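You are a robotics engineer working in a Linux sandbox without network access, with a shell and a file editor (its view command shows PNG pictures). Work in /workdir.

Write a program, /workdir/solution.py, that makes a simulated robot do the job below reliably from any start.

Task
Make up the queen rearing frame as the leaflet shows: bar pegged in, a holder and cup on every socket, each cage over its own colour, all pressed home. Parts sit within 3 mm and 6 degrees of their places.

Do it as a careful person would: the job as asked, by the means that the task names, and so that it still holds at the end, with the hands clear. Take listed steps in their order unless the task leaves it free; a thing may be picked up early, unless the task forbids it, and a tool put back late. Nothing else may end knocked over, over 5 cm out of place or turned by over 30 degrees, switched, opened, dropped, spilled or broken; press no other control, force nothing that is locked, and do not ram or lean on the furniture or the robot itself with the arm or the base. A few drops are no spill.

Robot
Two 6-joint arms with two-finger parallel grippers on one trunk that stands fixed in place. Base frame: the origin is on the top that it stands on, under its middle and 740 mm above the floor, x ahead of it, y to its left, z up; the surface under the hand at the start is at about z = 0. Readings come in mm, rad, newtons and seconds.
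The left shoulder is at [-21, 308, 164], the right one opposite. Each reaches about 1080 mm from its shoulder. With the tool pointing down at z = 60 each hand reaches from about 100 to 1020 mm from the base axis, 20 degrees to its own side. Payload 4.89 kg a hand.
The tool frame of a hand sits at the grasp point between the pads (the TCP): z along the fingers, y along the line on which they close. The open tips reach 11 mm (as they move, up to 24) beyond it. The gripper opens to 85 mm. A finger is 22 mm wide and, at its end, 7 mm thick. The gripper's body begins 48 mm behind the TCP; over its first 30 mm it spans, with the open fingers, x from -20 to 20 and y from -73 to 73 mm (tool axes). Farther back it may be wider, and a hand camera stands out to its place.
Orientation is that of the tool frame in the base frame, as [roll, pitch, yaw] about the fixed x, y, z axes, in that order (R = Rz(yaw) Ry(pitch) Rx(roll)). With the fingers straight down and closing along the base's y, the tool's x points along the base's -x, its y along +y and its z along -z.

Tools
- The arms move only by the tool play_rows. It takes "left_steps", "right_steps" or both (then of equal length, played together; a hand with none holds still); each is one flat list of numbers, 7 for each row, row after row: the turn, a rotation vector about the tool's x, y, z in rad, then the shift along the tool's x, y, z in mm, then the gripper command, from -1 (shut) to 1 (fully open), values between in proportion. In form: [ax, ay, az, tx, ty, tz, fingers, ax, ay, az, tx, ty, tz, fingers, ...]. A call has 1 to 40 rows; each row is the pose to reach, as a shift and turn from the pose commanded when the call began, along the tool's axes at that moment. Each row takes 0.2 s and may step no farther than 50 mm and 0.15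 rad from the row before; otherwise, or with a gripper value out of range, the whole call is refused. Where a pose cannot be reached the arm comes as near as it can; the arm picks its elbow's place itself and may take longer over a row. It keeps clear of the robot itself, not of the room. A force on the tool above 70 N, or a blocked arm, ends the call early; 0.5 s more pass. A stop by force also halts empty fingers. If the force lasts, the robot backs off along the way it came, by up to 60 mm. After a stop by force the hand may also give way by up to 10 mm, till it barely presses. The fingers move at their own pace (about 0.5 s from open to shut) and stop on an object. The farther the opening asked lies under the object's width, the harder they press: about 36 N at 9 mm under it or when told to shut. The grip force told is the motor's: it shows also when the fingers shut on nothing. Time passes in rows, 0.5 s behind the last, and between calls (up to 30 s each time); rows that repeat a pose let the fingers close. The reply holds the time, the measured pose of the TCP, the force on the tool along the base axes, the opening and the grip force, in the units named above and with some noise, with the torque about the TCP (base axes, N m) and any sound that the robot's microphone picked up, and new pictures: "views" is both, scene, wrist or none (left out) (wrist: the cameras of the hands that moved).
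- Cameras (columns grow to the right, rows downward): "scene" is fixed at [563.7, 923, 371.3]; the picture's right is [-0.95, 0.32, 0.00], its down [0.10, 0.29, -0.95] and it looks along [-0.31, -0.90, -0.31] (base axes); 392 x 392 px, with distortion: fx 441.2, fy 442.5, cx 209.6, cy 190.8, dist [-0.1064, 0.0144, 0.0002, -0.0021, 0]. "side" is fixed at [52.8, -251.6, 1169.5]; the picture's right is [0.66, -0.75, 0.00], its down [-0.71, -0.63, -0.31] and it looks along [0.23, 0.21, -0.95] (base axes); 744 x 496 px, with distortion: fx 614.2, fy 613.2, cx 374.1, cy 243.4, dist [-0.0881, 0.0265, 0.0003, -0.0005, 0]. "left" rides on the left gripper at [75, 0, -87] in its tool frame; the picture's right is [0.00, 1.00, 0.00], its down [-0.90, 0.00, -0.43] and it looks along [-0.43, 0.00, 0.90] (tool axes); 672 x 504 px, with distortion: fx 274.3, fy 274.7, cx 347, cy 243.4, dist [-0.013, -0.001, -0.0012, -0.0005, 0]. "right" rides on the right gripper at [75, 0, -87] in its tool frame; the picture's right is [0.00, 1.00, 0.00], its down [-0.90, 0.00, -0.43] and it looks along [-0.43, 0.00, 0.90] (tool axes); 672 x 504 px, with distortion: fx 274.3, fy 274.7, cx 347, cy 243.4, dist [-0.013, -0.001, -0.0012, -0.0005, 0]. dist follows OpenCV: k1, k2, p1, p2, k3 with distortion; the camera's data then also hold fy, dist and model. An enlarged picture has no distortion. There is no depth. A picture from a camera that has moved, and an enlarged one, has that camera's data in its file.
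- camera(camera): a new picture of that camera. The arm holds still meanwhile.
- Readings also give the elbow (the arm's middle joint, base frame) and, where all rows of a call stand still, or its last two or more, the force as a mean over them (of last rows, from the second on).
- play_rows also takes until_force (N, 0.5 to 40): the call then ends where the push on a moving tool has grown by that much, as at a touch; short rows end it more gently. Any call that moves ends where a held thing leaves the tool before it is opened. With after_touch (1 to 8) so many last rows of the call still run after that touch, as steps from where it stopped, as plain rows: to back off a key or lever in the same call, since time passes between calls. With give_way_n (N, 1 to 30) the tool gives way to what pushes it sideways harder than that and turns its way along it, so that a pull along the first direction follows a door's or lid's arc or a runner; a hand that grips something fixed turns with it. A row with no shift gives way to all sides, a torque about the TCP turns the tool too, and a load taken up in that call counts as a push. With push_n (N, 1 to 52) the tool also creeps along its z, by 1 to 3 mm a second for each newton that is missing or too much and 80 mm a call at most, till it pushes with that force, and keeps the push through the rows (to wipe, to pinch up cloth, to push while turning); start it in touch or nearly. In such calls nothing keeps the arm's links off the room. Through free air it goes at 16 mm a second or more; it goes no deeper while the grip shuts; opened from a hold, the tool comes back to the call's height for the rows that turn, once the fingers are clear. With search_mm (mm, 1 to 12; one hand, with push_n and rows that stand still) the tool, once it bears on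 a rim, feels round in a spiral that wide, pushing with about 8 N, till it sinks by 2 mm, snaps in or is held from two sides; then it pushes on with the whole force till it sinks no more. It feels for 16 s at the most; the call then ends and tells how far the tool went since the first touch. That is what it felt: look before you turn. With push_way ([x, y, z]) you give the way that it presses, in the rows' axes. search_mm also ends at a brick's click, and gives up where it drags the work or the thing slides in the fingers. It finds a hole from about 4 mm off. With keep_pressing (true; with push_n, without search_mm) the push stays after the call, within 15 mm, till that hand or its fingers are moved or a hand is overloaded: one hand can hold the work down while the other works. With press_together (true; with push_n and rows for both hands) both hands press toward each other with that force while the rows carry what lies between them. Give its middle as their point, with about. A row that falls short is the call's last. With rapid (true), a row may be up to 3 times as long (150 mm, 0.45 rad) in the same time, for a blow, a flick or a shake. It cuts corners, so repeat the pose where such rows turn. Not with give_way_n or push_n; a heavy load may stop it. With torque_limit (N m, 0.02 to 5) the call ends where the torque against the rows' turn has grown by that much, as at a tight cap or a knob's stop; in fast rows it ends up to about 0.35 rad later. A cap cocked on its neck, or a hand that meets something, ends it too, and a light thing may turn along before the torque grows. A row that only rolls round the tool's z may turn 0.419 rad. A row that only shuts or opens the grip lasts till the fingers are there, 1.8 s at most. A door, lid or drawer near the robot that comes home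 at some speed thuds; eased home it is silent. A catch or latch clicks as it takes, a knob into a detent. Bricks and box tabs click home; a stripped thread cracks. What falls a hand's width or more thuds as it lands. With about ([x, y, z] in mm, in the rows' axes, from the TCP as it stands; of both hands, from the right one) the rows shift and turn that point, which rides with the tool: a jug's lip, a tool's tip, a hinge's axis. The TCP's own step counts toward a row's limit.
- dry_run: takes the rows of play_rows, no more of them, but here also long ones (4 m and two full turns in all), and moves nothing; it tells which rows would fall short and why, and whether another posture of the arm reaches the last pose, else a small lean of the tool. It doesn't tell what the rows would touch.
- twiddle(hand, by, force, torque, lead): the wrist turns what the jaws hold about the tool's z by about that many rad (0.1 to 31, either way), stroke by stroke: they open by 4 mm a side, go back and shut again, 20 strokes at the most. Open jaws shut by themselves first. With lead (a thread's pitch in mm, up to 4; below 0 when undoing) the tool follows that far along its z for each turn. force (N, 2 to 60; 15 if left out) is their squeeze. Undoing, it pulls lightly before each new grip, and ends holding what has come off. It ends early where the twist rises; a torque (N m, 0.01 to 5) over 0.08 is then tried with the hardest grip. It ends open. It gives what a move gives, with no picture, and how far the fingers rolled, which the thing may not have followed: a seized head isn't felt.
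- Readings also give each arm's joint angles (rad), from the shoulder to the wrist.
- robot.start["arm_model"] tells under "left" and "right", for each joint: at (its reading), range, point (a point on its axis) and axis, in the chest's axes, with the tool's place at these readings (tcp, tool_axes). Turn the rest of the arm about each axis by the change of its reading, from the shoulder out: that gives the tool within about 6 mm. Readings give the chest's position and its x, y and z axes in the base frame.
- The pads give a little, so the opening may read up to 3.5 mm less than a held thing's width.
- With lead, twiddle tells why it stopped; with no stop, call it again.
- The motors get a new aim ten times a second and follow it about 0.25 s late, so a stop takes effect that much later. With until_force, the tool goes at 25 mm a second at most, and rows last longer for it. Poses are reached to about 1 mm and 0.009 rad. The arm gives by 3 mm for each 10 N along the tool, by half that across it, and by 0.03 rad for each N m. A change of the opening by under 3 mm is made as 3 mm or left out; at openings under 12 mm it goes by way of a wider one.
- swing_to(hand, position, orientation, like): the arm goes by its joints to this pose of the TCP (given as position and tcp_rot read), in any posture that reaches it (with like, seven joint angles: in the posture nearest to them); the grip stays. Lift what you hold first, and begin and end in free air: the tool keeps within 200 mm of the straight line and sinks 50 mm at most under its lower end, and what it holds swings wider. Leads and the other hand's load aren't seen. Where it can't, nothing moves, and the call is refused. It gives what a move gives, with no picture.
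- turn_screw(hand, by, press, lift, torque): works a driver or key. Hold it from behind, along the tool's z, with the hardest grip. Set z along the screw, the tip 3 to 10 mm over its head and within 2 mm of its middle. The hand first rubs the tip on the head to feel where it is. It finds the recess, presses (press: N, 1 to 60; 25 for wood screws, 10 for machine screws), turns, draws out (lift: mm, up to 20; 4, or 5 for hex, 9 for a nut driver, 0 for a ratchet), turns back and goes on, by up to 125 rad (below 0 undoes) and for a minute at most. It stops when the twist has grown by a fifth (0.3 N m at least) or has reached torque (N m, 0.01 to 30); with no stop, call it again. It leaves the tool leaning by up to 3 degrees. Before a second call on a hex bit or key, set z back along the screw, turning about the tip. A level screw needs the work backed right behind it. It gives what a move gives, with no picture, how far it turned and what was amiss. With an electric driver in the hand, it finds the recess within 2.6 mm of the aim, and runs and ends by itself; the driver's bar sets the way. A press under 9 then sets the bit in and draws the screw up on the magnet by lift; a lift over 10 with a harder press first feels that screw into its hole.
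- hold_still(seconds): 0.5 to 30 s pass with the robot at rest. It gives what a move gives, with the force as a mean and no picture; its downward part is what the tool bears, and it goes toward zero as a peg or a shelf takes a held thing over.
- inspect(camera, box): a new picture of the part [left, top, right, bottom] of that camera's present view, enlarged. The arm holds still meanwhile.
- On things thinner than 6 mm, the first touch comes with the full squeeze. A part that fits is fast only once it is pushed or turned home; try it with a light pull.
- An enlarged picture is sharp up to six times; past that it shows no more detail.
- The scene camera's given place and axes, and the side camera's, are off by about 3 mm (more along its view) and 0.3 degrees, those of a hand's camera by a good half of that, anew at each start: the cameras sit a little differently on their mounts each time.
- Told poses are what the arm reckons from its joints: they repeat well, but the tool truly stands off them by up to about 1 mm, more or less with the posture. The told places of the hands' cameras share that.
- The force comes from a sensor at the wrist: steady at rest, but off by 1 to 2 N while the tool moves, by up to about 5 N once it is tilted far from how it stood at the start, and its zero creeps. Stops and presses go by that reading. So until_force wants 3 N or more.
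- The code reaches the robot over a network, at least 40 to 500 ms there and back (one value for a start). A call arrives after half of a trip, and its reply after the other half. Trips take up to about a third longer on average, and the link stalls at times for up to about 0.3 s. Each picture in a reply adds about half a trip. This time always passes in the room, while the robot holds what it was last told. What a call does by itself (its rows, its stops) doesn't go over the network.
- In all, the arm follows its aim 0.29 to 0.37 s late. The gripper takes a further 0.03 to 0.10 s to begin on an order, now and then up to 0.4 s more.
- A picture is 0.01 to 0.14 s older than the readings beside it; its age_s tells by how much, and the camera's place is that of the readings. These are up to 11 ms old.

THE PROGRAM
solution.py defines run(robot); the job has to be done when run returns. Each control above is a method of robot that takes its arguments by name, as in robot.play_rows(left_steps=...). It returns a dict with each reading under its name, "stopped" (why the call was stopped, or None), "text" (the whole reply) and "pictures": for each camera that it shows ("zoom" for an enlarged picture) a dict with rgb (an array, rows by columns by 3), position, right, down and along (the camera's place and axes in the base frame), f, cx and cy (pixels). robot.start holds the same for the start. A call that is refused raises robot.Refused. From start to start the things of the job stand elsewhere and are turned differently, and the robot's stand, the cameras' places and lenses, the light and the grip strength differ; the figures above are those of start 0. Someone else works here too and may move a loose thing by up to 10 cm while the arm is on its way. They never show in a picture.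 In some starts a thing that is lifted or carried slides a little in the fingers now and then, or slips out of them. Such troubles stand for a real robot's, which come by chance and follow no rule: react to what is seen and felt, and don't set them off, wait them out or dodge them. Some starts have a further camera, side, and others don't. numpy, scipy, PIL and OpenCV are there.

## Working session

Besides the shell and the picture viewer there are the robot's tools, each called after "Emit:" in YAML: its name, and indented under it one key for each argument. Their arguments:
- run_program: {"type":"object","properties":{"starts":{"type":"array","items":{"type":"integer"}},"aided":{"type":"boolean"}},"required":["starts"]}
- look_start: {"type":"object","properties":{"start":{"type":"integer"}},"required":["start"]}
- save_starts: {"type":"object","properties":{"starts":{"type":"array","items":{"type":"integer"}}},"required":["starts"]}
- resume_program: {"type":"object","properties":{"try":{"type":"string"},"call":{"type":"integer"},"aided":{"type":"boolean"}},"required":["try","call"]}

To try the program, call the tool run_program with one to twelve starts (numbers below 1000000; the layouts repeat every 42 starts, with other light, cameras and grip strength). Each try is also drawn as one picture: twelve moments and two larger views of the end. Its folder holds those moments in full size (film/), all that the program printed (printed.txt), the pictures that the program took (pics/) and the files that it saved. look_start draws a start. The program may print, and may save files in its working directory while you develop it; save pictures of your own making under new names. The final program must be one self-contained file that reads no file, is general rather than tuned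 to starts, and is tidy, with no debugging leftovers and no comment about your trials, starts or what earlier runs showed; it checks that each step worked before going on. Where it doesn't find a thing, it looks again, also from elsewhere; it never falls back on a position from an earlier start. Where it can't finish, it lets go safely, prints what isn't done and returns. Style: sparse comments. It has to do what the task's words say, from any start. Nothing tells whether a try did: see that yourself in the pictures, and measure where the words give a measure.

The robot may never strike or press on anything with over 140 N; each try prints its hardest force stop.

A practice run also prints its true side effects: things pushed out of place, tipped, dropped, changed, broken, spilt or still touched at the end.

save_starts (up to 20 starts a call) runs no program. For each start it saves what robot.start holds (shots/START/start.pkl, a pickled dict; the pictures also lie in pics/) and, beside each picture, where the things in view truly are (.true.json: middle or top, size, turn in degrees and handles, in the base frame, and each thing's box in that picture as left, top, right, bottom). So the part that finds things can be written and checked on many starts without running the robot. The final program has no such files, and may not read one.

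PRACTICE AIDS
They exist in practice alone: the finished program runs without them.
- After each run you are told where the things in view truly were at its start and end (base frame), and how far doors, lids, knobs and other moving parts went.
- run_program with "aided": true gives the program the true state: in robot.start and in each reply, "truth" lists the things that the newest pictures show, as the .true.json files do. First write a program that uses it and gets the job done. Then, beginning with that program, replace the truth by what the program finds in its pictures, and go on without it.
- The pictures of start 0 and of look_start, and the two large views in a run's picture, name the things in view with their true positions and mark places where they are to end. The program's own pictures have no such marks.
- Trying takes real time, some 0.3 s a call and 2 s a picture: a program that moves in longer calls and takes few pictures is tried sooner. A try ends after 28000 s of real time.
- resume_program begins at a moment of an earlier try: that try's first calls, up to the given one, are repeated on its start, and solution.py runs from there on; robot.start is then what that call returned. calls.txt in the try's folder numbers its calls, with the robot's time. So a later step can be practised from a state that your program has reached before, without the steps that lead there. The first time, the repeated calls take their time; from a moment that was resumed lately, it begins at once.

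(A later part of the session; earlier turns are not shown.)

Emit:
resume_program:
  try: "053_start109"
  call: 484

```text
start 109: the program ran to its end; ended at 1056 s after 50 calls; force stops 0; side effects: none; picture: runs/055_start109/film.png
truly, at the start (base frame, mm): rearing frame middle [317.0, -115.0, 41.0], turned 163.0 degrees; cell bar middle [404.0, 182.0, 19.0], turned -90.0 degrees; locking peg middle [336.0, 286.0, 15.0], turned -45.0 degrees; locking peg middle [350.0, 164.0, 15.0], turned -179.0 degrees; cell cup middle [321.0, -413.0, 17.0], turned 73.0 degrees; cell cup middle [388.0, -457.0, 17.0], turned 168.0 degrees; cell cup middle [297.0, -320.0, 17.0], turned 114.0 degrees; cell cup middle [458.0, -396.0, 17.0], turned 50.0 degrees; cell cup middle [451.0, -530.0, 17.0], turned 15.0 degrees; cup holder middle [182.0, 283.0, 16.0], turned 179.0 degrees; queen cage middle [306.0, -555.0, 20.0], turned -11.0 degrees; cup holder middle [85.0, 265.0, 8.0], turned 2.0 degrees; queen cage middle [252.0, -293.0, 20.0], turned -159.0 degrees; cup holder middle [240.0, 11.0, 8.0], turned -18.0 degrees; queen cage middle [380.0, -286.0, 20.0], turned 15.0 degrees; cup holder middle [231.0, 54.0, 16.0], turned -95.0 degrees
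truly, at the end (base frame, mm): rearing frame middle [314.0, -116.0, 41.0], turned 162.0 degrees; cell bar middle [314.0, -115.0, 61.0], turned 162.0 degrees; locking peg middle [201.0, -72.0, 66.0], turned 162.0 degrees; locking peg middle [433.0, -145.0, 66.0], turned 162.0 degrees; cell cup middle [321.0, -413.0, 17.0], turned 73.0 degrees; cell cup middle [388.0, -457.0, 17.0], turned 168.0 degrees; cell cup middle [297.0, -320.0, 17.0], turned 114.0 degrees; cell cup middle [458.0, -396.0, 17.0], turned 50.0 degrees; cell cup middle [451.0, -530.0, 17.0], turned 15.0 degrees; cup holder middle [230.0, -89.0, 76.0], turned 74.0 degrees; queen cage middle [306.0, -555.0, 20.0], turned -11.0 degrees; cup holder middle [85.0, 265.0, 8.0], turned 2.0 degrees; queen cage middle [252.0, -293.0, 20.0], turned -159.0 degrees; cup holder middle [314.0, -115.0, 76.0], turned 102.0 degrees; queen cage middle [380.0, -286.0, 20.0], turned 15.0 degrees; cup holder middle [233.0, 54.0, 16.0], turned -5.0 degrees
Not done: the holder on yellow, the holder on white, the cup on blue, the cup on green, the cup on red, the cup on yellow, the cup on white, the cage on blue, the cage on green, the cage on red, the cage on yellow, the cage on white
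```

```bash
cd /workdir && cat runs/055_start109/log.txt | cut -c1-200 | head -80; cat dev/sum.py; cat dev/log.py
```

```text
   0 the holder on red ['the bar', 'the peg at the white end', 'the peg at the blue end', 'the holder on blue', 'the holder on green']
   0 SEAT the holder on red 1 MB 91 cpu 1
   0     direct 10.68
   0     direct 10.74
   0     direct inf
   0    pick holder [239.3  10.5   8.2] [-1.   0.3  0. ] left tool [ 0.6 -0.2 -0.8] hold [-0.8 -0.  -0.6] [ 8.5  0.  30.6] open 9.00 short 0.00
 979         view 0 follow call 4
 979     follow [-0.1  0.1  0.2] 0.20 0.91
 985         view 1 follow call 8
 985     follow [0.1 0.1 0.4] 0.20 0.90
 993     grip [ 0.  -0.  -0.5] 15.70 [ 0.  -1.  -0.2]
1001         view 2 aim call 16
1001     in hand [ 0.3 -0.   0.4] 2.70 0.84
1001         view 3 frame_past call 17
1001     frame [-0.   0.1 -0.3] 0.04 0.74
1008         view 4 sight_in call 21
1008     in hand [0.3 0.  0.4] 0.40 0.81
1008     frame [ 0.3  0.2 -0.1] -0.11 0.69
1014       push 9.60 [0. 0. 0.] 15.10 
1016       push 7.20 [0.1 0.1 1.1] 15.10 
1017       push 5.40 [ 0.3 -0.1  4.8] 15.10 
1019       push 3.60 [0.5 0.1 6.9] 15.10 
1020       push 0.20 [0.  0.4 7.2] 15.10 SNAP
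1022     plug [ 0.7  0.4 -0.3] 7.17
1030         view 5 press call 35
1030     frame [ 0.7 -1.   0.1] 0.02 0.75
1030     stands [ 0.2 -0.4  0.9] [-0.5 -0.6 -0. ] 0.77
1037       push 11.70 [0. 0. 0.] 0.00 SNAP
1038       push 8.80 [ 0.3 -0.1 -0.3] 0.00 SNAP
1040       push 4.20 [0.  0.1 0.1] 0.00 SNAP
1041       push 2.70 [-1.   1.6  6.1] 0.00 SNAP
1043       push 2.60 [-0.3  0.3 13.6] 0.00 SNAP
1045     PRESS holder -0.40 13.60 snap
1054       short [340. 640. 330.] [335.4 639.3 331.9] [-1.1 -0.4  1.9  1.5  1.6 -1.1]
import re,glob,sys,collections
import numpy as np
P=collections.defaultdict(list)
for f in sorted(glob.glob('runs/'+sys.argv[1]+'*/log.txt')):
    L=open(f).read().split('\n'); n=f.split('/')[1][9:]; out=[]; pegs=''
    for l in L:
        t=l[:4].strip(); l=re.sub(r'\s+',' ',l[5:]).strip()
        if m:=re.match(r'PINCH \w+ (\S+) (\S+)',l): out.append(f'{t}:pinch {m[1][:3]}/{m[2][:3]}')
        elif l.startswith('TRUE PEGS'): pegs=re.findall(r'\], (\d+)\)',l)
        elif l.startswith('survey: frame') or l.startswith('SHOVE'): out.append(f'{t}:{l[:6]}')
        elif m:=re.match(r'PRESS (\w+) (\S+) (\S+)( snap)?',l):
            P[m[1]].append(float(m[2]))
            if abs(float(m[2]))>1.3 or (m[1] in('holder','cage') and not m[4]) or (m[1]=='cup' and m[4]): out.append(f'{t}:{l}')
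        elif re.match(r'HEARD|SETBACK|RECOVERY|SURVEY|stopped|Traceback|no look|gone',l): out.append(f'{t}:{l[:48]}'.replace('SETBACK the','!').replace('stopped: stopped in row','stop'))
        elif (m:=re.match(r'peg short (\S+) (\S+)',l)) and float(m[1])>3: out.append(f'{t}:{l}')
        elif l.startswith('cpu'): out.append(l)
    print(n,' | '.join(out),pegs)
for k,v in P.items(): print(k,len(v),np.percentile(v,[0,10,50,90,100]).round(1))
import pickle,time,sys,traceback
np.set_printoptions(precision=1,suppress=True,linewidth=220,legacy='1.25')
_clock=[0,0]; _views=[]; _f=open('log.txt','w'); _kept=[]
import resource
def log(*a):
    if a and a[0]=='SEAT': a+=('MB',resource.getrusage(0).ru_maxrss//1024,'cpu',int(time.process_time()))
    print('%4d'%_clock[0],*[('%.2f'%x if isinstance(x,float) else x) for x in a],file=_f,flush=True)
def keep(sc):
    _kept.append(dict(clock=_clock[0],bench=sc.bench,easel=sc.easel,mats=[sc.mats[m] for m in MATS],frame=sc.frame,parts=[(p.kind,p.T,p.colour,sc.seats.index(p.seat) if p.seat else None) for p in sc.parts])); pickle.dump(_kept,open('scenes.pkl','wb'))
_call=Hand.call
def _c(self,control,**k):
    r=_call(self,control,**k); _clock[0]=r.get('clock',_clock[0]); _clock[1]+=1
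    if r.get('heard') and r['heard']!='snap': log('      HEARD',r['heard'])
    if r.get('truth'):
        global _pegs
        now=[(t['centre'],t['tilt']) for t in r['truth'] if t['name']=='locking peg' and 55<t['centre'][2]<72]
        if [t for _,t in now]!=_pegs: log('      TRUE PEGS',now,sys._getframe(2).f_code.co_name,sys._getframe(3).f_code.co_name)
        _pegs=[t for _,t in now]
    return r
_pegs=[]
Hand.call=_c
_view=Hand.view
def _rec(self,*a,**k):
    v=_view(self,*a,**k); by=sys._getframe(1).f_code.co_name
    _views.append(dict(told=v.told,f=v.f,centre=v.centre,tool=v.tool,mount=self.mount,w=self.width,hand=self.name,q={self.name:self.q,self.other.name:self.other.q},by=by,clock=_clock[0],call=_clock[1],frame=self.scene.frame,
        held=self.held and (self.held.kind,self.hold),seated=[i for i,s in enumerate(self.scene.seats) if s.part]))
    pickle.dump(_views,open('views.pkl','wb')); v.number=len(_views)-1
    if by not in('sweep',): log('        view',v.number,by,'call',_clock[1])
    return v
Hand.view=_rec
_run=run
def run(robot):
    try: _run(robot)
    except BaseException: log(traceback.format_exc()); raise
    finally:
        import resource; log('cpu',time.process_time(),'MB',resource.getrusage(0).ru_maxrss//1024)
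def _si(self,*a): Exception.__init__(self,*a); log('      RAISED',*a,'in',sys._getframe(2).f_code.co_name,sys._getframe(3).f_code.co_name)
Setback.__init__=_si
```

```bash
cd /workdir && cat src/10_geometry.py src/20_shapes.py
```

```text
"""Makes up the queen rearing frame: bar, pegs, holders, cups and cages, in the leaflet's order.

Lengths are in mm and angles in rad. A pose is a 4 x 4 matrix in the base frame.
"""
import collections
import contextlib
import copy
import functools
import heapq
import itertools

import cv2
import numpy as np
from scipy import ndimage
from scipy.spatial.transform import Rotation

X, Y, Z = np.eye(3)
norm = np.linalg.norm


def vec(*values):
    return np.array(values, float)


def unit(v):
    return v / max(norm(v), 1e-12)


def heading(angle):
    return vec(np.cos(angle), np.sin(angle), 0)


def bearing(v):
    return np.arctan2(v[1], v[0])


def wrap(angle):
    return (angle + np.pi) % (2 * np.pi) - np.pi


def between(a, b):
    return np.arccos(np.clip(unit(a) @ unit(b), -1, 1))


def turn(rotvec):
    return cv2.Rodrigues(np.asarray(rotvec, float))[0]


def rotvec(matrix):
    return Rotation.from_matrix(matrix[:3, :3]).as_rotvec()


def pose(place=(0, 0, 0), axes=np.eye(3)):
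    T = np.eye(4)
    T[:3, :3], T[:3, 3] = axes, place
    return T


def inverse(T):
    return pose(-T[:3, :3].T @ T[:3, 3], T[:3, :3].T)


def carry(T, points):
    return np.asarray(points, float) @ T[:3, :3].T + T[:3, 3]


def shifted(T, by):
    return pose(T[:3, 3] + by, T[:3, :3])


def turned(T, by, about):
    R = turn(by)
    return pose(about + R @ (T[:3, 3] - about), R @ T[:3, :3])


def axes_along(z, y_hint):
    z = unit(z)
    x = np.cross(y_hint, z)
    x = unit(x if norm(x) > 1e-6 else np.cross(np.roll(z, 1) * (1, -1, 2), z))
    return np.column_stack([x, np.cross(z, x), z])


def swing(a, b):
    """The least turn that takes direction a to direction b."""
    return unit(np.cross(a, b)) * between(a, b)


def blend(A, B, share):
    step = rotvec(B[:3, :3] @ A[:3, :3].T)
    return pose(A[:3, 3] + share * (B[:3, 3] - A[:3, 3]), turn(step * share) @ A[:3, :3])


def apart(A, B):
    return norm(A[:3, 3] - B[:3, 3]), norm(rotvec(A[:3, :3].T @ B[:3, :3]))


class Shape:
    """A rigid thing in its own frame: the edges that a camera sees, and the convex pieces that hide them."""

    def __init__(self, pitch):
        self.pitch = pitch
        self.points, self.tangents = np.zeros((0, 3)), np.zeros((0, 3))
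        self.cones, self.knees, self.pieces, self.hulls, self.boxes, self.barrels = [], [], [], [], [], []

    def _add(self, points, tangents):
        self.points = np.vstack([self.points, points])
        self.tangents = np.vstack([self.tangents, np.broadcast_to(tangents, points.shape)])

    def line(self, a, b):
        a, b = vec(*a), vec(*b)
        n = max(2, int(norm(b - a) / self.pitch))
        self._add(a + np.outer((np.arange(n) + 0.7) / (n + 0.4), b - a), unit(b - a))

    def circle(self, centre, radius, u=X, v=Y, pitch=None):
        t = np.linspace(0, 2 * np.pi, max(16, int(7 * radius / (pitch or self.pitch))), endpoint=False)[:, None]
        self._add(vec(*centre) + radius * (np.cos(t) * u + np.sin(t) * v), np.cos(t) * v - np.sin(t) * u)

    def box(self, a, b, edges=False):
        low, high = np.minimum(a, b).astype(float), np.maximum(a, b).astype(float)
        corners = np.array(list(itertools.product(*zip(low, high))))
        self.boxes.append((low, high))
        self.hulls.append(corners)
        self.pieces.append(np.column_stack([np.vstack([np.eye(3), -np.eye(3)]), np.r_[high, -low] - 0.1]))
        if edges:
            for p, q in itertools.combinations(corners, 2):
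                if np.count_nonzero(p - q) == 1:
                    self.line(p, q)

    def lathe(self, profile, at=(0, 0), outlined=True):
        """A convex solid round z, from (z, radius) pairs."""
        t = np.linspace(0, 2 * np.pi, 16, endpoint=False)
        ring, at = np.column_stack([np.cos(t), np.sin(t), 0 * t]), vec(*at, 0)
        planes = [[0, 0, -1, -profile[0][0] - 0.05], [0, 0, 1, profile[-1][0] - 0.05]]
        slopes = [(r1 - r0) / (z1 - z0) for (z0, r0), (z1, r1) in zip(profile, profile[1:])]
        self.knees += [(at + z * Z, r, slopes[i:i + 2]) for i, (z, r) in enumerate(profile[1:-1])]
        for (z0, r0), (z1, r1), slope in zip(profile, profile[1:], slopes):
            planes += list(np.column_stack([ring - slope * Z, ring @ at + 0.975 * r0 - 0.05 - slope * z0]))
            if outlined and z1 - z0 > 2.5:
                self.cones.append((at, z0, r0, z1, r1))
        self.pieces.append(np.array(planes))
        self.barrels.append((max(r for _, r in profile), profile[0][0], profile[-1][0], at[:2]))
        self.hulls.append(np.vstack([at + r * ring + z * Z for z, r in profile]))

    def mount(self, other, at, edges=True):
        """Adds another shape, shifted to a place."""
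        at = vec(*at)
        self.pieces += [np.column_stack([p[:, :3], p[:, 3] + p[:, :3] @ at]) for p in other.pieces]
        self.hulls += [hull + at for hull in other.hulls]
        if edges:
            self._add(other.points + at, other.tangents)
            self.cones += [(c + at * (1, 1, 0), z0 + at[2], r0, z1 + at[2], r1) for c, z0, r0, z1, r1 in other.cones]
            self.knees += [(centre + at, r, slopes) for centre, r, slopes in other.knees]

    def hides(self, points, eye):
        hidden = np.zeros(len(points), bool)
        for planes in self.pieces:
            room = planes[:, 3] - points @ planes[:, :3].T
            rate = (eye - points) @ planes[:, :3].T
            t = room / np.where(np.abs(rate) < 1e-9, 1e-9, rate)
            enter = np.where(rate <= -1e-9, t, 0).max(1).clip(0)
            hidden |= enter < np.where(rate > -1e-9, t, 1).min(1).clip(None, 1)
        return hidden

    def edges(self, eye):
        """The points of the creases and outlines that show from eye, and their tangents."""
        points, tangents = [self.points], [self.tangents]
        for at, z0, r0, z1, r1 in self.cones:
            d = eye - at
            reach = (r0 + (r1 - r0) * (d[2] - z0) / (z1 - z0)) / max(np.hypot(d[0], d[1]), 1e-6)
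            if abs(reach) < 0.9:
                n = max(2, int((z1 - z0) / self.pitch))
                share = ((np.arange(n) + 0.5) / n)[:, None]
                for side in (-1, 1):
                    out = heading(bearing(d) + side * np.arccos(reach))
                    a, b = at + r0 * out + z0 * Z, at + r1 * out + z1 * Z
                    points.append(a + share * (b - a))
                    tangents.append(np.tile(unit(b - a), (n, 1)))
        for centre, r, slopes in self.knees:
            t = np.arange(0, 2 * np.pi, 1 / r)
            ring = np.column_stack([np.cos(t), np.sin(t), 0 * t])
            below, above = (((ring - slope * Z) * (eye - centre - r * ring)).sum(1) > 0 for slope in slopes)
            points.append(centre + r * ring[below != above])
            tangents.append(np.cross(Z, ring[below != above]))
        points, tangents = np.vstack(points), np.vstack(tangents)
        seen = ~self.hides(points, eye)
        return points[seen], tangents[seen]


# The frame's x runs to its narrow slot and the pegs enter from -y. The bar's x runs to its tongue.
# A small part's origin is the end that goes in first, and its z points back from there.
COLOURS = ("blue", "green", "red", "yellow", "white")
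SOCKETS = (88.0, 44.0, 0.0, -44.0, -88.0)
POST_IN, POST_OUT, FRAME_END, FRAME_HALF, POST_TOP = 112.0, 132.5, 137.0, 18.5, 82.0
SLOT_FLOOR, RAIL_TOP, HOLE_X, HOLE_Z = 50.0, 25.8, 122.0, 66.6
SLOTS = (1, 6.5), (-1, 10.5)
SOCKET_TOP = 22.0

# The bench is the table; its origin lies midway between the two mats. The easel bears the leaflet.
TABLE = (-416, -590), (355, 590)
FURNITURE = (345, -1200, 0), (1000, 1200, 200)  # what stands behind the table
EASEL_PLACE, LEAFLET = 160.0, pose((0, 0, 2), turn(-np.pi / 3 * Y))
MAT_PLACES, MAT_HALF, MAT_TOP, RING_PITCH = (305, -305), (145, 140), 8.0, 50
GRAZE = 0.7  # fingers may come this much nearer to the table and the mats than to other things


def make_mat(rows, rests=()):
    """A mat with rests for pegs and rows of five rings or studs, each given as (x, radius, top)."""
    s = Shape(5.0)
    s.box((-MAT_HALF[0], -MAT_HALF[1], 0), (*MAT_HALF, MAT_TOP), edges=True)
    s.boxes = [((-MAT_HALF[0], -MAT_HALF[1], 0), (*MAT_HALF, MAT_TOP - GRAZE))] + [((11, y - 8, 0), (17, y + 8, 12.5)) for y in rests]
    for (x, radius, top), y in itertools.product(rows, RING_PITCH * np.arange(-2, 3)):
        s.circle((x, y, top), radius, pitch=1.5)
        s.barrels.append((radius, 0, top, (x, y)))
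    return s


def make_leaflet():
    s = Shape(5.0)
    s.box((0, -212, -8), (308, 212, 0))
    s.line((0, -210, 0), (0, 210, 0))
    for y in (-210, 210):
        s.line((0, y, 0), (290, y, 0))
    return s


def make_frame(feet=True):
    s = Shape(2.0)
    s.box((-FRAME_END, -FRAME_HALF, 12), (FRAME_END, FRAME_HALF, RAIL_TOP))
    for end, slot in SLOTS:
        inner, outer, wall = end * POST_IN, end * POST_OUT, end * FRAME_END
        if feet:
            s.box((end * 85, -60, 0), (end * 125, 60, 12))
        s.box((inner, -FRAME_HALF, RAIL_TOP), (outer, FRAME_HALF, SLOT_FLOOR))
        s.box((outer, -FRAME_HALF, RAIL_TOP), (wall, FRAME_HALF, 78))
        s.line((wall, -FRAME_HALF, 78), (wall, FRAME_HALF, 78))
        for side in (1, -1):
            y = side * FRAME_HALF
            s.box((inner, side * slot, SLOT_FLOOR), (outer, y, POST_TOP))
            s.line((inner, y, POST_TOP), (outer, y, POST_TOP))
            s.line((inner, y, RAIL_TOP), (inner, y, POST_TOP))
            s.line((wall, y, 12), (wall, y, 78))
            s.line((outer, y, 78), (wall, y, 78))
            s.line((0, y, RAIL_TOP), (inner, y, RAIL_TOP))
            s.line((0, y, 12), (wall, y, 12))
            s.circle((end * HOLE_X, y, HOLE_Z), 3.6, X, Z)
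            for x in (inner, outer):
                s.line((x, side * (slot + 3), POST_TOP), (x, y, POST_TOP))
    return s


def make_slots():
    s = make_frame()
    s.points, s.tangents = np.zeros((0, 3)), np.zeros((0, 3))
    for (end, slot), side in itertools.product(SLOTS, (1, -1)):
        inner, outer = end * POST_IN, end * POST_OUT
        s.line((inner, side * (slot + 3), POST_TOP), (outer, side * (slot + 3), POST_TOP))
        s.line((inner, side * slot, SLOT_FLOOR), (inner, side * slot, 74))
        s.line((inner, side * (slot + 3), POST_TOP), (inner, side * slot, 74))
    return s


def make_bar():
    s = Shape(1.6)
    s.box((-132, -10, 0), (109, 10, 12))
    s.box((109, -6, 0), (132, 6, 12))
    for z in (0, 12):
        s.line((-132, -10, z), (-132, 10, z))
        s.line((132, -6, z), (132, 6, z))
        for side in (1, -1):
            s.line((109, 6 * side, z), (132, 6 * side, z))
            s.line((109, 6 * side, z), (109, 10 * side, z))
            s.line((-132, 10 * side, z), (-106, 10 * side, z))
    for side in (1, -1):
        s.line((-105, 10 * side, 0), (109, 10 * side, 0))
    for x in SOCKETS:
        s.box((x - 12, -10, 12), (x + 12, 10, 15))
        s.lathe([(15, 8.1), (SOCKET_TOP, 8.1)], (x, 0), outlined=False)
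        s.circle((x, 0, SOCKET_TOP), 8.1)
        s.circle((x, 0, SOCKET_TOP), 6.2)
        for side in (1, -1):
            s.line((x + 17 * side, -10, 12), (x + 17 * side, 10, 12))
            s.line((x + 12 * side, -10, 15), (x + 12 * side, 10, 15))
            s.line((x - 12, 10 * side, 15), (x + 12, 10 * side, 15))
            s.line((x + 12 * side, 10, 12), (x + 22 * side, 10, 12))
            s.line((x + 12 * side, -10, 12), (x + 22 * side, -10, 12))
            for y in (-10, 10):
                s.line((x + 17 * side, y, 0), (x + 17 * side, y, 12))
    return s


def make_peg():
    s = Shape(1.0)
    s.box((-7, -7, 41), (7, 7, 59), edges=True)
    s.lathe([(0, 1.5), (5, 3), (41, 3)])
    s.circle((0, 0, 0), 1.5)
    return s


def make_holder():
    s = Shape(0.8)
    s.lathe([(0, 4.0), (1.5, 5.0), (6.8, 5.0)])
    s.lathe([(6.8, 8.0), (19.8, 8.0), (21, 7.15)])
    for z, r in ((0, 4.0), (6.8, 8.0), (21, 7.15), (21, 5.15)):
        s.circle((0, 0, z), r)
    return s


def make_cup():
    s = Shape(0.7)
    s.lathe([(0, 3.0), (1.4, 4.0), (7, 4.0)])
    s.lathe([(7, 5.8), (17.1, 5.8)])
    for z, r in ((0, 3.0), (7, 5.8), (17.1, 5.8), (17.1, 4.5)):
        s.circle((0, 0, z), r)
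    return s


def make_cage():
    s = Shape(1.2)
    s.lathe([(0, 11.75), (11.1, 11.75)])
    s.lathe([(11.1, 11.5), (59.9, 11.5)])
    s.lathe([(59.9, 11.75), (66.5, 11.75), (68, 10.7)])
    for z, r in ((0, 11.75), (0, 9.8), (68, 10.7)):
        s.circle((0, 0, z), r)
    for z in (11.1, 59.9):
        s.circle((0, 0, z), 11.75, pitch=0.6)
    return s


MATS = make_mat([(-90, 12.5, 14)], (-40, 40)), make_mat([(-60, 12, 14), (50, 7.2, 18)])
BOARD = make_leaflet()
FRAME, WOODWORK, SLOT_EDGES, BAR = make_frame(), make_frame(feet=False), make_slots(), make_bar()
SHAPES = {"frame": FRAME, "bar": BAR, "peg": make_peg(), "holder": make_holder(), "cup": make_cup(), "cage": make_cage()}
```

```bash
cd /workdir && cat src/45_scene.py src/47_closeup.py
```

```text
LENGTH = {"peg": 59.0, "holder": 21.0, "cup": 17.0, "cage": 68.0}
RADIUS = {"peg": 7.0, "holder": 8.0, "cup": 6.0, "cage": 11.8}
# What a patch of each colour may be, and the least area that it has then.
TINTS = {"blue": (["cage"], 350), "green": (["cage"], 350), "red": (["cage"], 350), "yellow": (["cage"], 350),
         "orange": (["cup", "peg"], 35), "white": (["holder", "cage"], 70)}
# Each part on a socket: the height of its lower end over the bar's underside, and how far it goes in.
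STACK = ("holder", 15.2, 6.8), ("cup", 29.2, 7.0), ("cage", 15.0, 31.3)
FLIP = pose(axes=turn(np.pi * Z))
SURE, CERTAIN = 0.3, 0.43  # the share of a thing's edges that must be found, when it is sought and when it is checked
ARM_FOOT = (78, 0, 29), (102, 29, 190)  # its flange, and the zone that the robot keeps its hands out of
TRUNK = [drum(np.eye(4), 55, 0, 90), block(np.eye(4), (-130, -45, 30), (93, 45, 107)),
         block(pose((0, 0, 60), turn(-0.25 * Y)), (-50, -45, 0), (50, 45, 900))]


class Seat:
    """A part's place on the frame. The part comes in from the way out, and meets its mate at depth from home."""

    def __init__(self, kind, name, T, out, depth, colour=None, needs=None):
        self.kind, self.name, self.T, self.out, self.depth = kind, name, T, out, depth
        self.colour, self.needs, self.part, self.doubtful = colour, needs, None, False
        self.tries = self.stops = self.pinches = 0

    def is_deep(self, off):
        """Whether a part with this pose, reckoned from its home, is in far enough. Felt stops make up for some depth."""
        return off is not None and off[2, 3] < (1.2 + 0.7 * min(self.stops, 2) if self.kind == "peg" else 2.0)

    def is_home(self, off):
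        return self.is_deep(off) and abs(bearing(off[:3, 0])) < 0.04 + 0.01 * min(self.pinches, 4)


def make_seats():
    """All places, in the leaflet's order."""
    bar = Seat("bar", "the bar", pose((0, 0, SLOT_FLOOR)), Z, POST_TOP - SLOT_FLOOR)
    pegs = [Seat("peg", f"the peg at the {name} end", pose((x, 41 - FRAME_HALF, HOLE_Z), axes_along(-Y, X)), -Y, 41, needs=bar)
            for name, x in (("white", -HOLE_X), ("blue", HOLE_X))]
    seats, under = [bar] + pegs, [bar] * len(SOCKETS)
    for kind, z, depth in STACK:
        under = [Seat(kind, f"the {kind} on {colour}", pose((x, 0, SLOT_FLOOR + z)), Z, depth, colour if kind == "cage" else None, below)
                 for colour, x, below in zip(COLOURS, SOCKETS, under)]
        seats += under
    return seats


class Part:
    """A loose or a fitted part. seat is None until it has been put in its place."""

    def __init__(self, kind, T, colour=None):
        self.kind, self.T, self.colour, self.shape = kind, T, colour, SHAPES[kind]
        self.seat, self.troubles = None, 0

    def __str__(self):
        return f"{self.colour} cage" if self.colour else self.kind

    @property
    def middle(self):
        return carry(self.T, (0, 0, LENGTH.get(self.kind, 22) / 2))

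    def solids(self):
        return solids_of(self.shape, self.T)

    def balls(self):
        if self.kind == "bar":
            return rod((-122, 0, 9), (122, 0, 9), 14, 15)
        return rod((0, 0, RADIUS[self.kind] / 2), (0, 0, LENGTH[self.kind] - RADIUS[self.kind] / 2), RADIUS[self.kind], 6)


class Patch:
    """A patch of colour on the table that has not been made out yet."""

    def __init__(self, tint, points):
        self.tint, self.points, self.middle = tint, points, points.mean(0)

    def is_like(self, other):
        return self.tint == other.tint and norm(self.middle - other.middle) < 8

    def solids(self):
        cells = np.unique(np.rint(self.points[:, :2] / 10), axis=0) * 10
        return [drum(np.eye(4), 8, 0, 26 if self.tint in ("orange", "white") else 33, at) for at in cells]


def solids_of(shape, T):
    return [block(T, *box) for box in shape.boxes] + [drum(T, *barrel) for barrel in shape.barrels]


def ball_hull(ball):
    return ball[:3] + ball[3] * 1.1 * np.array([unit(vec(*p)) for p in itertools.product((-1, 0, 1), repeat=3) if any(p)])


def fit_bar(guess, views):
    """The bar's pose near a guess. If it does not seem to be upright, it is also sought on its sides."""
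    fit = lambda starts: best_of(fit_edges(BAR, T, views, slack_of(8 * np.eye(3), 0.1 * np.eye(3)), 4.0) for T in starts)
    level = pose(carry(guess, (0, 0, 6)) * (1, 1, 0), turn(bearing(guess[:3, 0]) * Z))
    best = fit([guess] + [level @ pose((x, 0, z)) for x in (-4, 0, 4) for z in (0, MAT_TOP)])
    if best[1] < 0.55:
        sides = [pose((0, 6 * side, 14), turn(side * np.pi / 2 * X)) for side in (1, -1)]
        best = best_of([best, fit(level @ shifted(side, vec(x, y, 0)) for x in (-6, 0, 6) for y in (-8, -4, 0, 4, 8) for side in sides)])
    return best


class Scene:
    """What is known to stand where."""

    def __init__(self):
        self.bench = self.easel = self.frame = None
        self.frame_shoved = np.zeros(3)
        self.bumps = []  # where the fingers have met something that was not seen
        self.mats, self.parts, self.patches, self.feet, self.seats = {}, [], [], [], make_seats()

    def move_frame(self, T):
        self.frame = T
        for seat in self.seats:
            if seat.part:
                seat.part.T = T @ seat.T

    def assembly(self, *kinds, without=None):
        """The frame with what stands on it as one shape, which has the edges of these kinds only."""
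        shape = Shape(1.0)
        shape.mount(FRAME, (0, 0, 0), "frame" in kinds)
        for seat in self.seats:
            if seat.part and seat.kind != "peg" and seat is not without:
                shape.mount(seat.part.shape, seat.T[:3, 3], seat.kind in kinds)
        return shape

    def filling(self, seat):
        """The part as it would stand in a seat."""
        return Part(seat.kind, self.frame @ seat.T, seat.colour)

    def fill(self, seat, part):
        seat.part, part.seat, part.T = part, seat, self.frame @ seat.T

    def add(self, part):
        """Takes note of a loose part, instead of any that were thought to lie in its place."""
        for other in self.loose():
            if other.kind != "bar" and gap(placed(part.T, part.balls()), np.array([[*other.middle, 2]])) < 0:
                self.forget(other)
        self.parts.append(part)

    def forget(self, part):
        self.parts = [other for other in self.parts if other is not part]
        if part.seat:
            part.seat.part = part.seat = None

    def loose(self):
        return [part for part in self.parts if part.seat is None]

    def obstacles(self, without=()):
        solids = TRUNK + self.bumps + [block(np.eye(4), (-2000, -2000, -200), (2000, 2000, -GRAZE))]
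        solids += [drum(np.eye(4), *size, foot) for foot in self.feet for size in ARM_FOOT]
        if self.bench is None:
            return Obstacles(solids + [block(np.eye(4), (0, -800, 0), (900, 800, 90)), block(np.eye(4), (540, -400, 0), (900, 400, 240))])
        solids += [solid for shape, T in [*self.mats.items(), *self.fixed()] if shape not in without for solid in solids_of(shape, T)]
        solids += [block(self.easel, (5, -212, 0), (170, 212, 4)), block(self.easel, (140, -212, 0), (170, 212, 240))]
        solids.append(block(self.bench, *FURNITURE))
        solids += [solid for seat in self.seats if seat.doubtful and not seat.part for solid in self.filling(seat).solids()]
        return Obstacles(solids + [s for thing in self.parts + self.patches if thing not in without for s in thing.solids()])

    def level(self, point):
        """The height of the table or the mat at a point."""
        return MAT_TOP * any((np.abs(carry(inverse(T), point)[:2]) < MAT_HALF).all() for T in self.mats.values())

    def fixed(self):
        return [(BOARD, self.easel @ LEAFLET)] + ([] if self.frame is None else [(FRAME, self.frame)])

    def known(self):
        """The things that would otherwise pass for new parts."""
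        return [(part.shape, part.T) for part in self.parts] + [(WOODWORK, self.frame)]

    def ground(self, view):
        """The pixels that show the table and what is on it, and not the robot, the leaflet or the room."""
        hulls = [h for blind in view.blinds for h in hulls_of(*blind)]
        hulls += [ball_hull(b) for b in view.robot if norm(b[:3] - view.eye) > b[3] + 25]
        if self.bench is None:
            return ~outline(view, hulls, 4)
        top = [(x, y, 0) for x, y in itertools.product(*zip(*TABLE))]
        wedge = [(x, y, z) for x, z in ((-3, 0), (152, 270), (175, 0)) for y in (-213, 213)]
        return outline(view, [carry(self.bench, top)]) & ~outline(view, hulls + [carry(self.easel, wedge)], 3)

    def layers(self, chart, view, z, known=()):
        """The colour layers of a picture, and the mask of its pixels that show neither the robot nor known things."""
        ground = self.ground(view)
        seen = chart.warp(view, ground.astype("f4"), z) > 0.98
        if seen.sum() < 100:
            return None, ground
        on_mat = chart.footprint([hull for mat in self.mats.items() for hull in hulls_of(*mat)])
        level = np.where(on_mat, np.float32(0.74), np.float32(1))
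        layers = tints(chart.warp(view, view.rgb, z), seen, level, chart.cell)
        return layers, ground & ~outline(view, [hull for thing in known for hull in hulls_of(*thing)], 3)

    def find_bench(self, views):
        """Finds the leaflet and the mats, and from them the table."""
        chart, layers = Chart((-100, -800), (850, 800), 4.0), []
        for view in views:
            shade = np.log(view.rgb.mean(2, dtype="f4") + 8)
            contrast = shade - cv2.GaussianBlur(shade, (0, 0), 20 * view.f / view.eye[2])
            layers.append(chart.warp(view, contrast.clip(-0.15, 0.15), MAT_TOP))
        layer = blended(layers, [chart.weight(view, self.ground(view), MAT_TOP) for view in views])
        rim = [mark for sign, side, step in itertools.product((1, -1), (1, -1), range(-120, 121, 20)) for mark in (
            (0, sign, side * (MAT_HALF[0] + 7 * sign), step), (0, sign, step, side * (MAT_HALF[1] + 7 * sign)))]
        marks = [(0, -sign, EASEL_PLACE - 8 * sign, y) for y in range(-200, 201, 20) for sign in (1, -1)]
        marks += [(0, sign, x, y + place) for _, sign, x, y in rim for place in MAT_PLACES]
        bench = chart.match([layer], marks, np.arange(-0.3, 0.31, 0.02))[0]
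        board, slack = bench @ pose(EASEL_PLACE * X) @ LEAFLET, slack_of([10 * X, 10 * Y], [0.02 * Z])
        for way in (X, Y, Y):
            board, share = best_of(fit_edges(BOARD, shifted(board, by * way), views, slack, 4.0) for by in range(-35, 36, 7))
        self.easel = board @ inverse(LEAFLET)
        benches = [self.easel @ pose(-EASEL_PLACE * X)]
        for mat, place in zip(MATS, MAT_PLACES):
            usual = benches[0] @ pose(place * Y)
            near = np.hypot(*chart.offsets(usual[:3, 3])) < 290
            guesses = [usual] + chart.match([layer * near], rim, np.arange(-0.5, 0.51, 0.02), 4)
            share = min(share, self.fit_mat(mat, guesses, views))
            benches.append(shifted(self.mats.get(mat, usual), -place * Y))
        if share > SURE:
            self.bench = pose(np.median([T[:3, 3] for T in benches], 0), turn(np.median([bearing(T[:3, 0]) for T in benches]) * Z))

    def fit_mat(self, mat, guesses, views):
        views, slack = [view for view in views if view.shows(guesses[0][None, :3, 3], 20)[0]], slack_of([10 * X, 10 * Y], [0.03 * Z])
        T, share = best_of(fit_edges(mat, guess, views, slack, 6.0) for guess in guesses)
        for size in (RING_PITCH, 20, 6, 3):
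            moves = [pose(size * way) for way in (X, -X, Y, -Y)] + [pose(axes=turn(size / 200 * way)) for way in (Z, -Z)]
            T, share = best_of([(T, share)] + [fit_edges(mat, T @ move, views, slack, min(size / 2, 6)) for move in moves])
        log("   mat", T[:3, 3], round(bearing(T[:3, 0]) * 57.3, 2), share)
        if share > SURE:
            self.mats[mat] = T
        return share


class Overview:
    """The table seen from above, pieced together from several pictures."""

    CELL = 1.5

    def __init__(self, scene, views):
        self.scene, self.views, self.z = scene, views, 14.0
        self.corners = carry(scene.bench, [(*corner, 0) for corner in TABLE])[:, :2]

    def mosaic(self, cell, known=()):
        chart, sums, total = Chart(*self.corners, cell), {}, 1e-3
        for view in self.views:
            layers, mask = self.scene.layers(chart, view, self.z, known)
            if layers:
                weight = chart.weight(view, mask, self.z)
                sums, total = {name: sums.get(name, 0) + layer * weight for name, layer in layers.items()}, total + weight
        return chart, {name: layer / total for name, layer in sums.items()}

    def coarse(self):
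        return self.mosaic(2.5)

    def showing(self, T, count=6):
        """The pictures that show this place best."""
        views = [view for view in self.views if view.shows(T[None, :3, 3], 20).all()]
        return sorted(views, key=lambda view: norm(view.eye - T[:3, 3]) ** 3 / view.f)[:count]

    def find_frame(self):
        chart, layers = self.coarse
        marks = [("bright", -3.0, x, y) for x in (-115, -95, 95, 115) for y in (-52, -38, 38, 52)]
        for x in range(-130, 131, 20):
            marks += [("cream", 1.0, x, -13), ("cream", 1.0, x, 13), ("cream", -0.7, x, -36), ("cream", -0.7, x, 36)]
        guess = chart.match(layers, marks, np.arange(0, np.pi, 0.04))[0]
        views, slack = self.showing(guess), slack_of([10 * X, 10 * Y], [0.05 * Z])
        starts = [guess @ pose(by) for by in (0 * X, 6 * X, -6 * X, 5 * Y, -5 * Y)]
        T, share = best_of(fit_edges(FRAME, T, views, slack, 5.0) for T in starts)
        before = self.scene.frame
        return T @ FLIP if before is not None and T[:3, 0] @ before[:3, 0] < 0 else T, share

    def find_bar(self):
        chart, layers = self.coarse
        marks = [("cream", 1.0, x, 0) for x in (-125, -114, -66, -22, 22, 66, 118)]
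        marks += [(colour, 2.0, x + step, 0) for colour, x in zip(COLOURS[:4], SOCKETS) for step in (-14, 14)]
        marks += [("cream", -1.0, x, y) for x in (-66, -22, 22, 66) for y in (-17, 17)]
        sockets = [("orange", 0.5, x, 0) for x in SOCKETS] + [(colour, -2.0, x, 0) for colour, x in zip(COLOURS[:4], SOCKETS)]
        guesses = [chart.match(layers, marks + more, np.arange(0, 2 * np.pi, 0.04))[0] for more in (sockets, [])]
        return best_of(fit_bar(guess, self.showing(guess)) for guess in guesses)

    def patches(self):
        """The patches of colour that no known thing accounts for."""
        chart, layers = self.mosaic(self.CELL, self.scene.known())
        found, taken = [], np.zeros(chart.shape, bool)
        for tint, (_, least) in TINTS.items():
            labels, _ = ndimage.label(ndimage.binary_closing((layers[tint] > 0.4) & ~taken, iterations=2))
            for i, box in enumerate(ndimage.find_objects(labels)):
                cells = np.argwhere(labels[box] == i + 1) + (box[0].start, box[1].start)
                if len(cells) * chart.cell ** 2 > least:
                    found.append(Patch(tint, np.array([chart.place(cell, self.z) for cell in cells])))
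                    taken |= ndimage.binary_dilation(labels == i + 1)
        return found
def laid(kind, axes):
    """The pose of a part with these axes that has its middle over the origin and its lowest point at z = 0."""
    return pose(-axes[:, 2] * (1, 1, 0) * LENGTH.get(kind, 0) / 2 - (np.vstack(SHAPES[kind].hulls) @ axes[2]).min() * Z, axes)


def resting_poses(kind):
    """The ways that a part may lie or stand."""
    tilts = {"peg": (90, 72), "holder": (0, 50, 70, 90, 112, 180), "cup": (0, 70, 90, 180), "cage": (0, 79, 90, 101, 180)}[kind]
    for tilt in np.radians(tilts):
        for yaw in np.linspace(0, 2 * np.pi, 36 if LENGTH[kind] > 30 else 20, endpoint=False) if np.sin(tilt) > 0.1 else [0]:
            yield laid(kind, turn(yaw * Z) @ turn(tilt * Y))


def ends(kind, T):
    return carry(T, [(-132, 0, 0), (132, 0, 0)] if kind == "bar" else [(0, 0, 0), (0, 0, LENGTH[kind])])


def lookalikes(kind, T):
    """A cage's mesh makes it look much the same one row further along."""
    return [T @ pose(by * Z) for by in (-7, 6) if kind == "cage"]


def part_slack(kind, T, shift, angle):
    turns = [angle * T[:3, 0], angle * T[:3, 1]] + ([angle * T[:3, 2]] if kind in ("peg", "bar") else [])
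    return slack_of(np.eye(3) * shift, turns)


def fit_part(kind, T, views, start=1.5, shift=(3, 3, 2), angle=0.15):
    return fit_edges(SHAPES[kind], T, views, part_slack(kind, T, shift, angle), start)


class Closeup:
    """Pictures of one spot, in which small parts are made out by their colour and their edges."""

    def __init__(self, scene, views, point, span=150):
        self.scene, self.z = scene, scene.level(point) + 9.0
        self.chart = Chart(point[:2] - span / 2, point[:2] + span / 2, 0.7)
        self.views, self.layers, self.open = [], [], []
        for view in views:
            layers, mask = scene.layers(self.chart, view, self.z, scene.known())
            if layers:
                self.views.append(view)
                self.layers.append(layers)
                self.open.append(self.chart.warp(view, mask.astype("f4"), self.z) > 0.98)

    def shadow(self, view, shape, T):
        hulls = [hull - view.eye for hull in hulls_of(shape, T)]
        return self.chart.footprint([view.eye + hull * (self.z - view.eye[2]) / hull[:, 2:] for hull in hulls])

    def evidence(self, kind, tint):
        """For each picture, how much each cell speaks for such a part (1) or against it (-1)."""
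        size = 7 if kind == "cage" else 3
        tint = "cream" if kind == "holder" else tint
        return [(2 * cv2.morphologyEx(layers[tint], cv2.MORPH_CLOSE, np.ones((size, size))) - 1) * shown
                for layers, shown in zip(self.layers, self.open)]

    def cover(self, kind, T, evidence):
        """The evidence inside a part's outline: its mean, and its sum in mm2 for each picture."""
        cells = np.concatenate([e[self.shadow(view, SHAPES[kind], T)] for view, e in zip(self.views, evidence)])
        return cells.sum() / max(len(cells), 1), cells.sum() * self.chart.cell ** 2 / len(evidence)

    def guesses(self, kind, evidence, near, within, rise):
        x, y = self.chart.offsets(near)
        allowed, guesses = np.hypot(x, y) < within, []
        centre = np.array(self.chart.shape) // 2
        for level in {rise + self.scene.level(near + (within + 8) * step) for step in (0 * X, X, -X, Y, -Y)}:
            for rest in resting_poses(kind):
                T, score = shifted(rest, self.chart.place(centre, level)), 0
                for view, e in zip(self.views, evidence):
                    shadow = self.shadow(view, SHAPES[kind], T)
                    cells = np.vstack([np.argwhere(shadow), centre])
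                    (i, j), (k, m) = cells.min(0), cells.max(0) + 1
                    anchor = int(centre[1] - j), int(centre[0] - i)
                    score = score + cv2.filter2D(e, -1, shadow[i:k, j:m].astype("f4"), anchor=anchor, borderType=cv2.BORDER_CONSTANT)
                best = np.unravel_index(np.where(allowed, score, -1e9).argmax(), score.shape)
                guesses.append((score[best], shifted(rest, self.chart.place(best, level))))
        return sorted(guesses, key=lambda guess: -guess[0])

    def make_out(self, kind, tint, near, within, rise):
        """The likeliest pose of such a part near this point and rise over the ground, with the share of its edges found and its cover."""
        evidence = self.evidence(kind, tint)
        guesses, starts = self.guesses(kind, evidence, near, within + rise / 2, rise), []
        for score, T in guesses:
            if score > 0.6 * guesses[0][0] > 0 and len(starts) < 10 and all(
                    norm(ends(kind, T) - ends(kind, S), axis=1).max() > 5 for S in starts):
                starts.append(T)
        best = None, 0.0, 0.0, 0.0
        for _ in range(2):
            fits = [fit_part(kind, T, self.views, 2.0) for T in starts]
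            fits = [best] + [(T, share, *self.cover(kind, T, evidence)) for T, share in fits]
            T, share, *_ = best = max(fits, key=lambda fit: fit[1] * np.sqrt(max(fit[3], 0)))
            if not 0.2 < share < 0.63:
                break
            middle = ends(kind, T).mean(0)
            starts = [turned(shifted(T, by * Z), lean * np.cross(T[:3, 2], Z) / LENGTH[kind], middle) for by in (-2, 2) for lean in (-6, 0, 6)]
            starts += lookalikes(kind, T)
        return best
```

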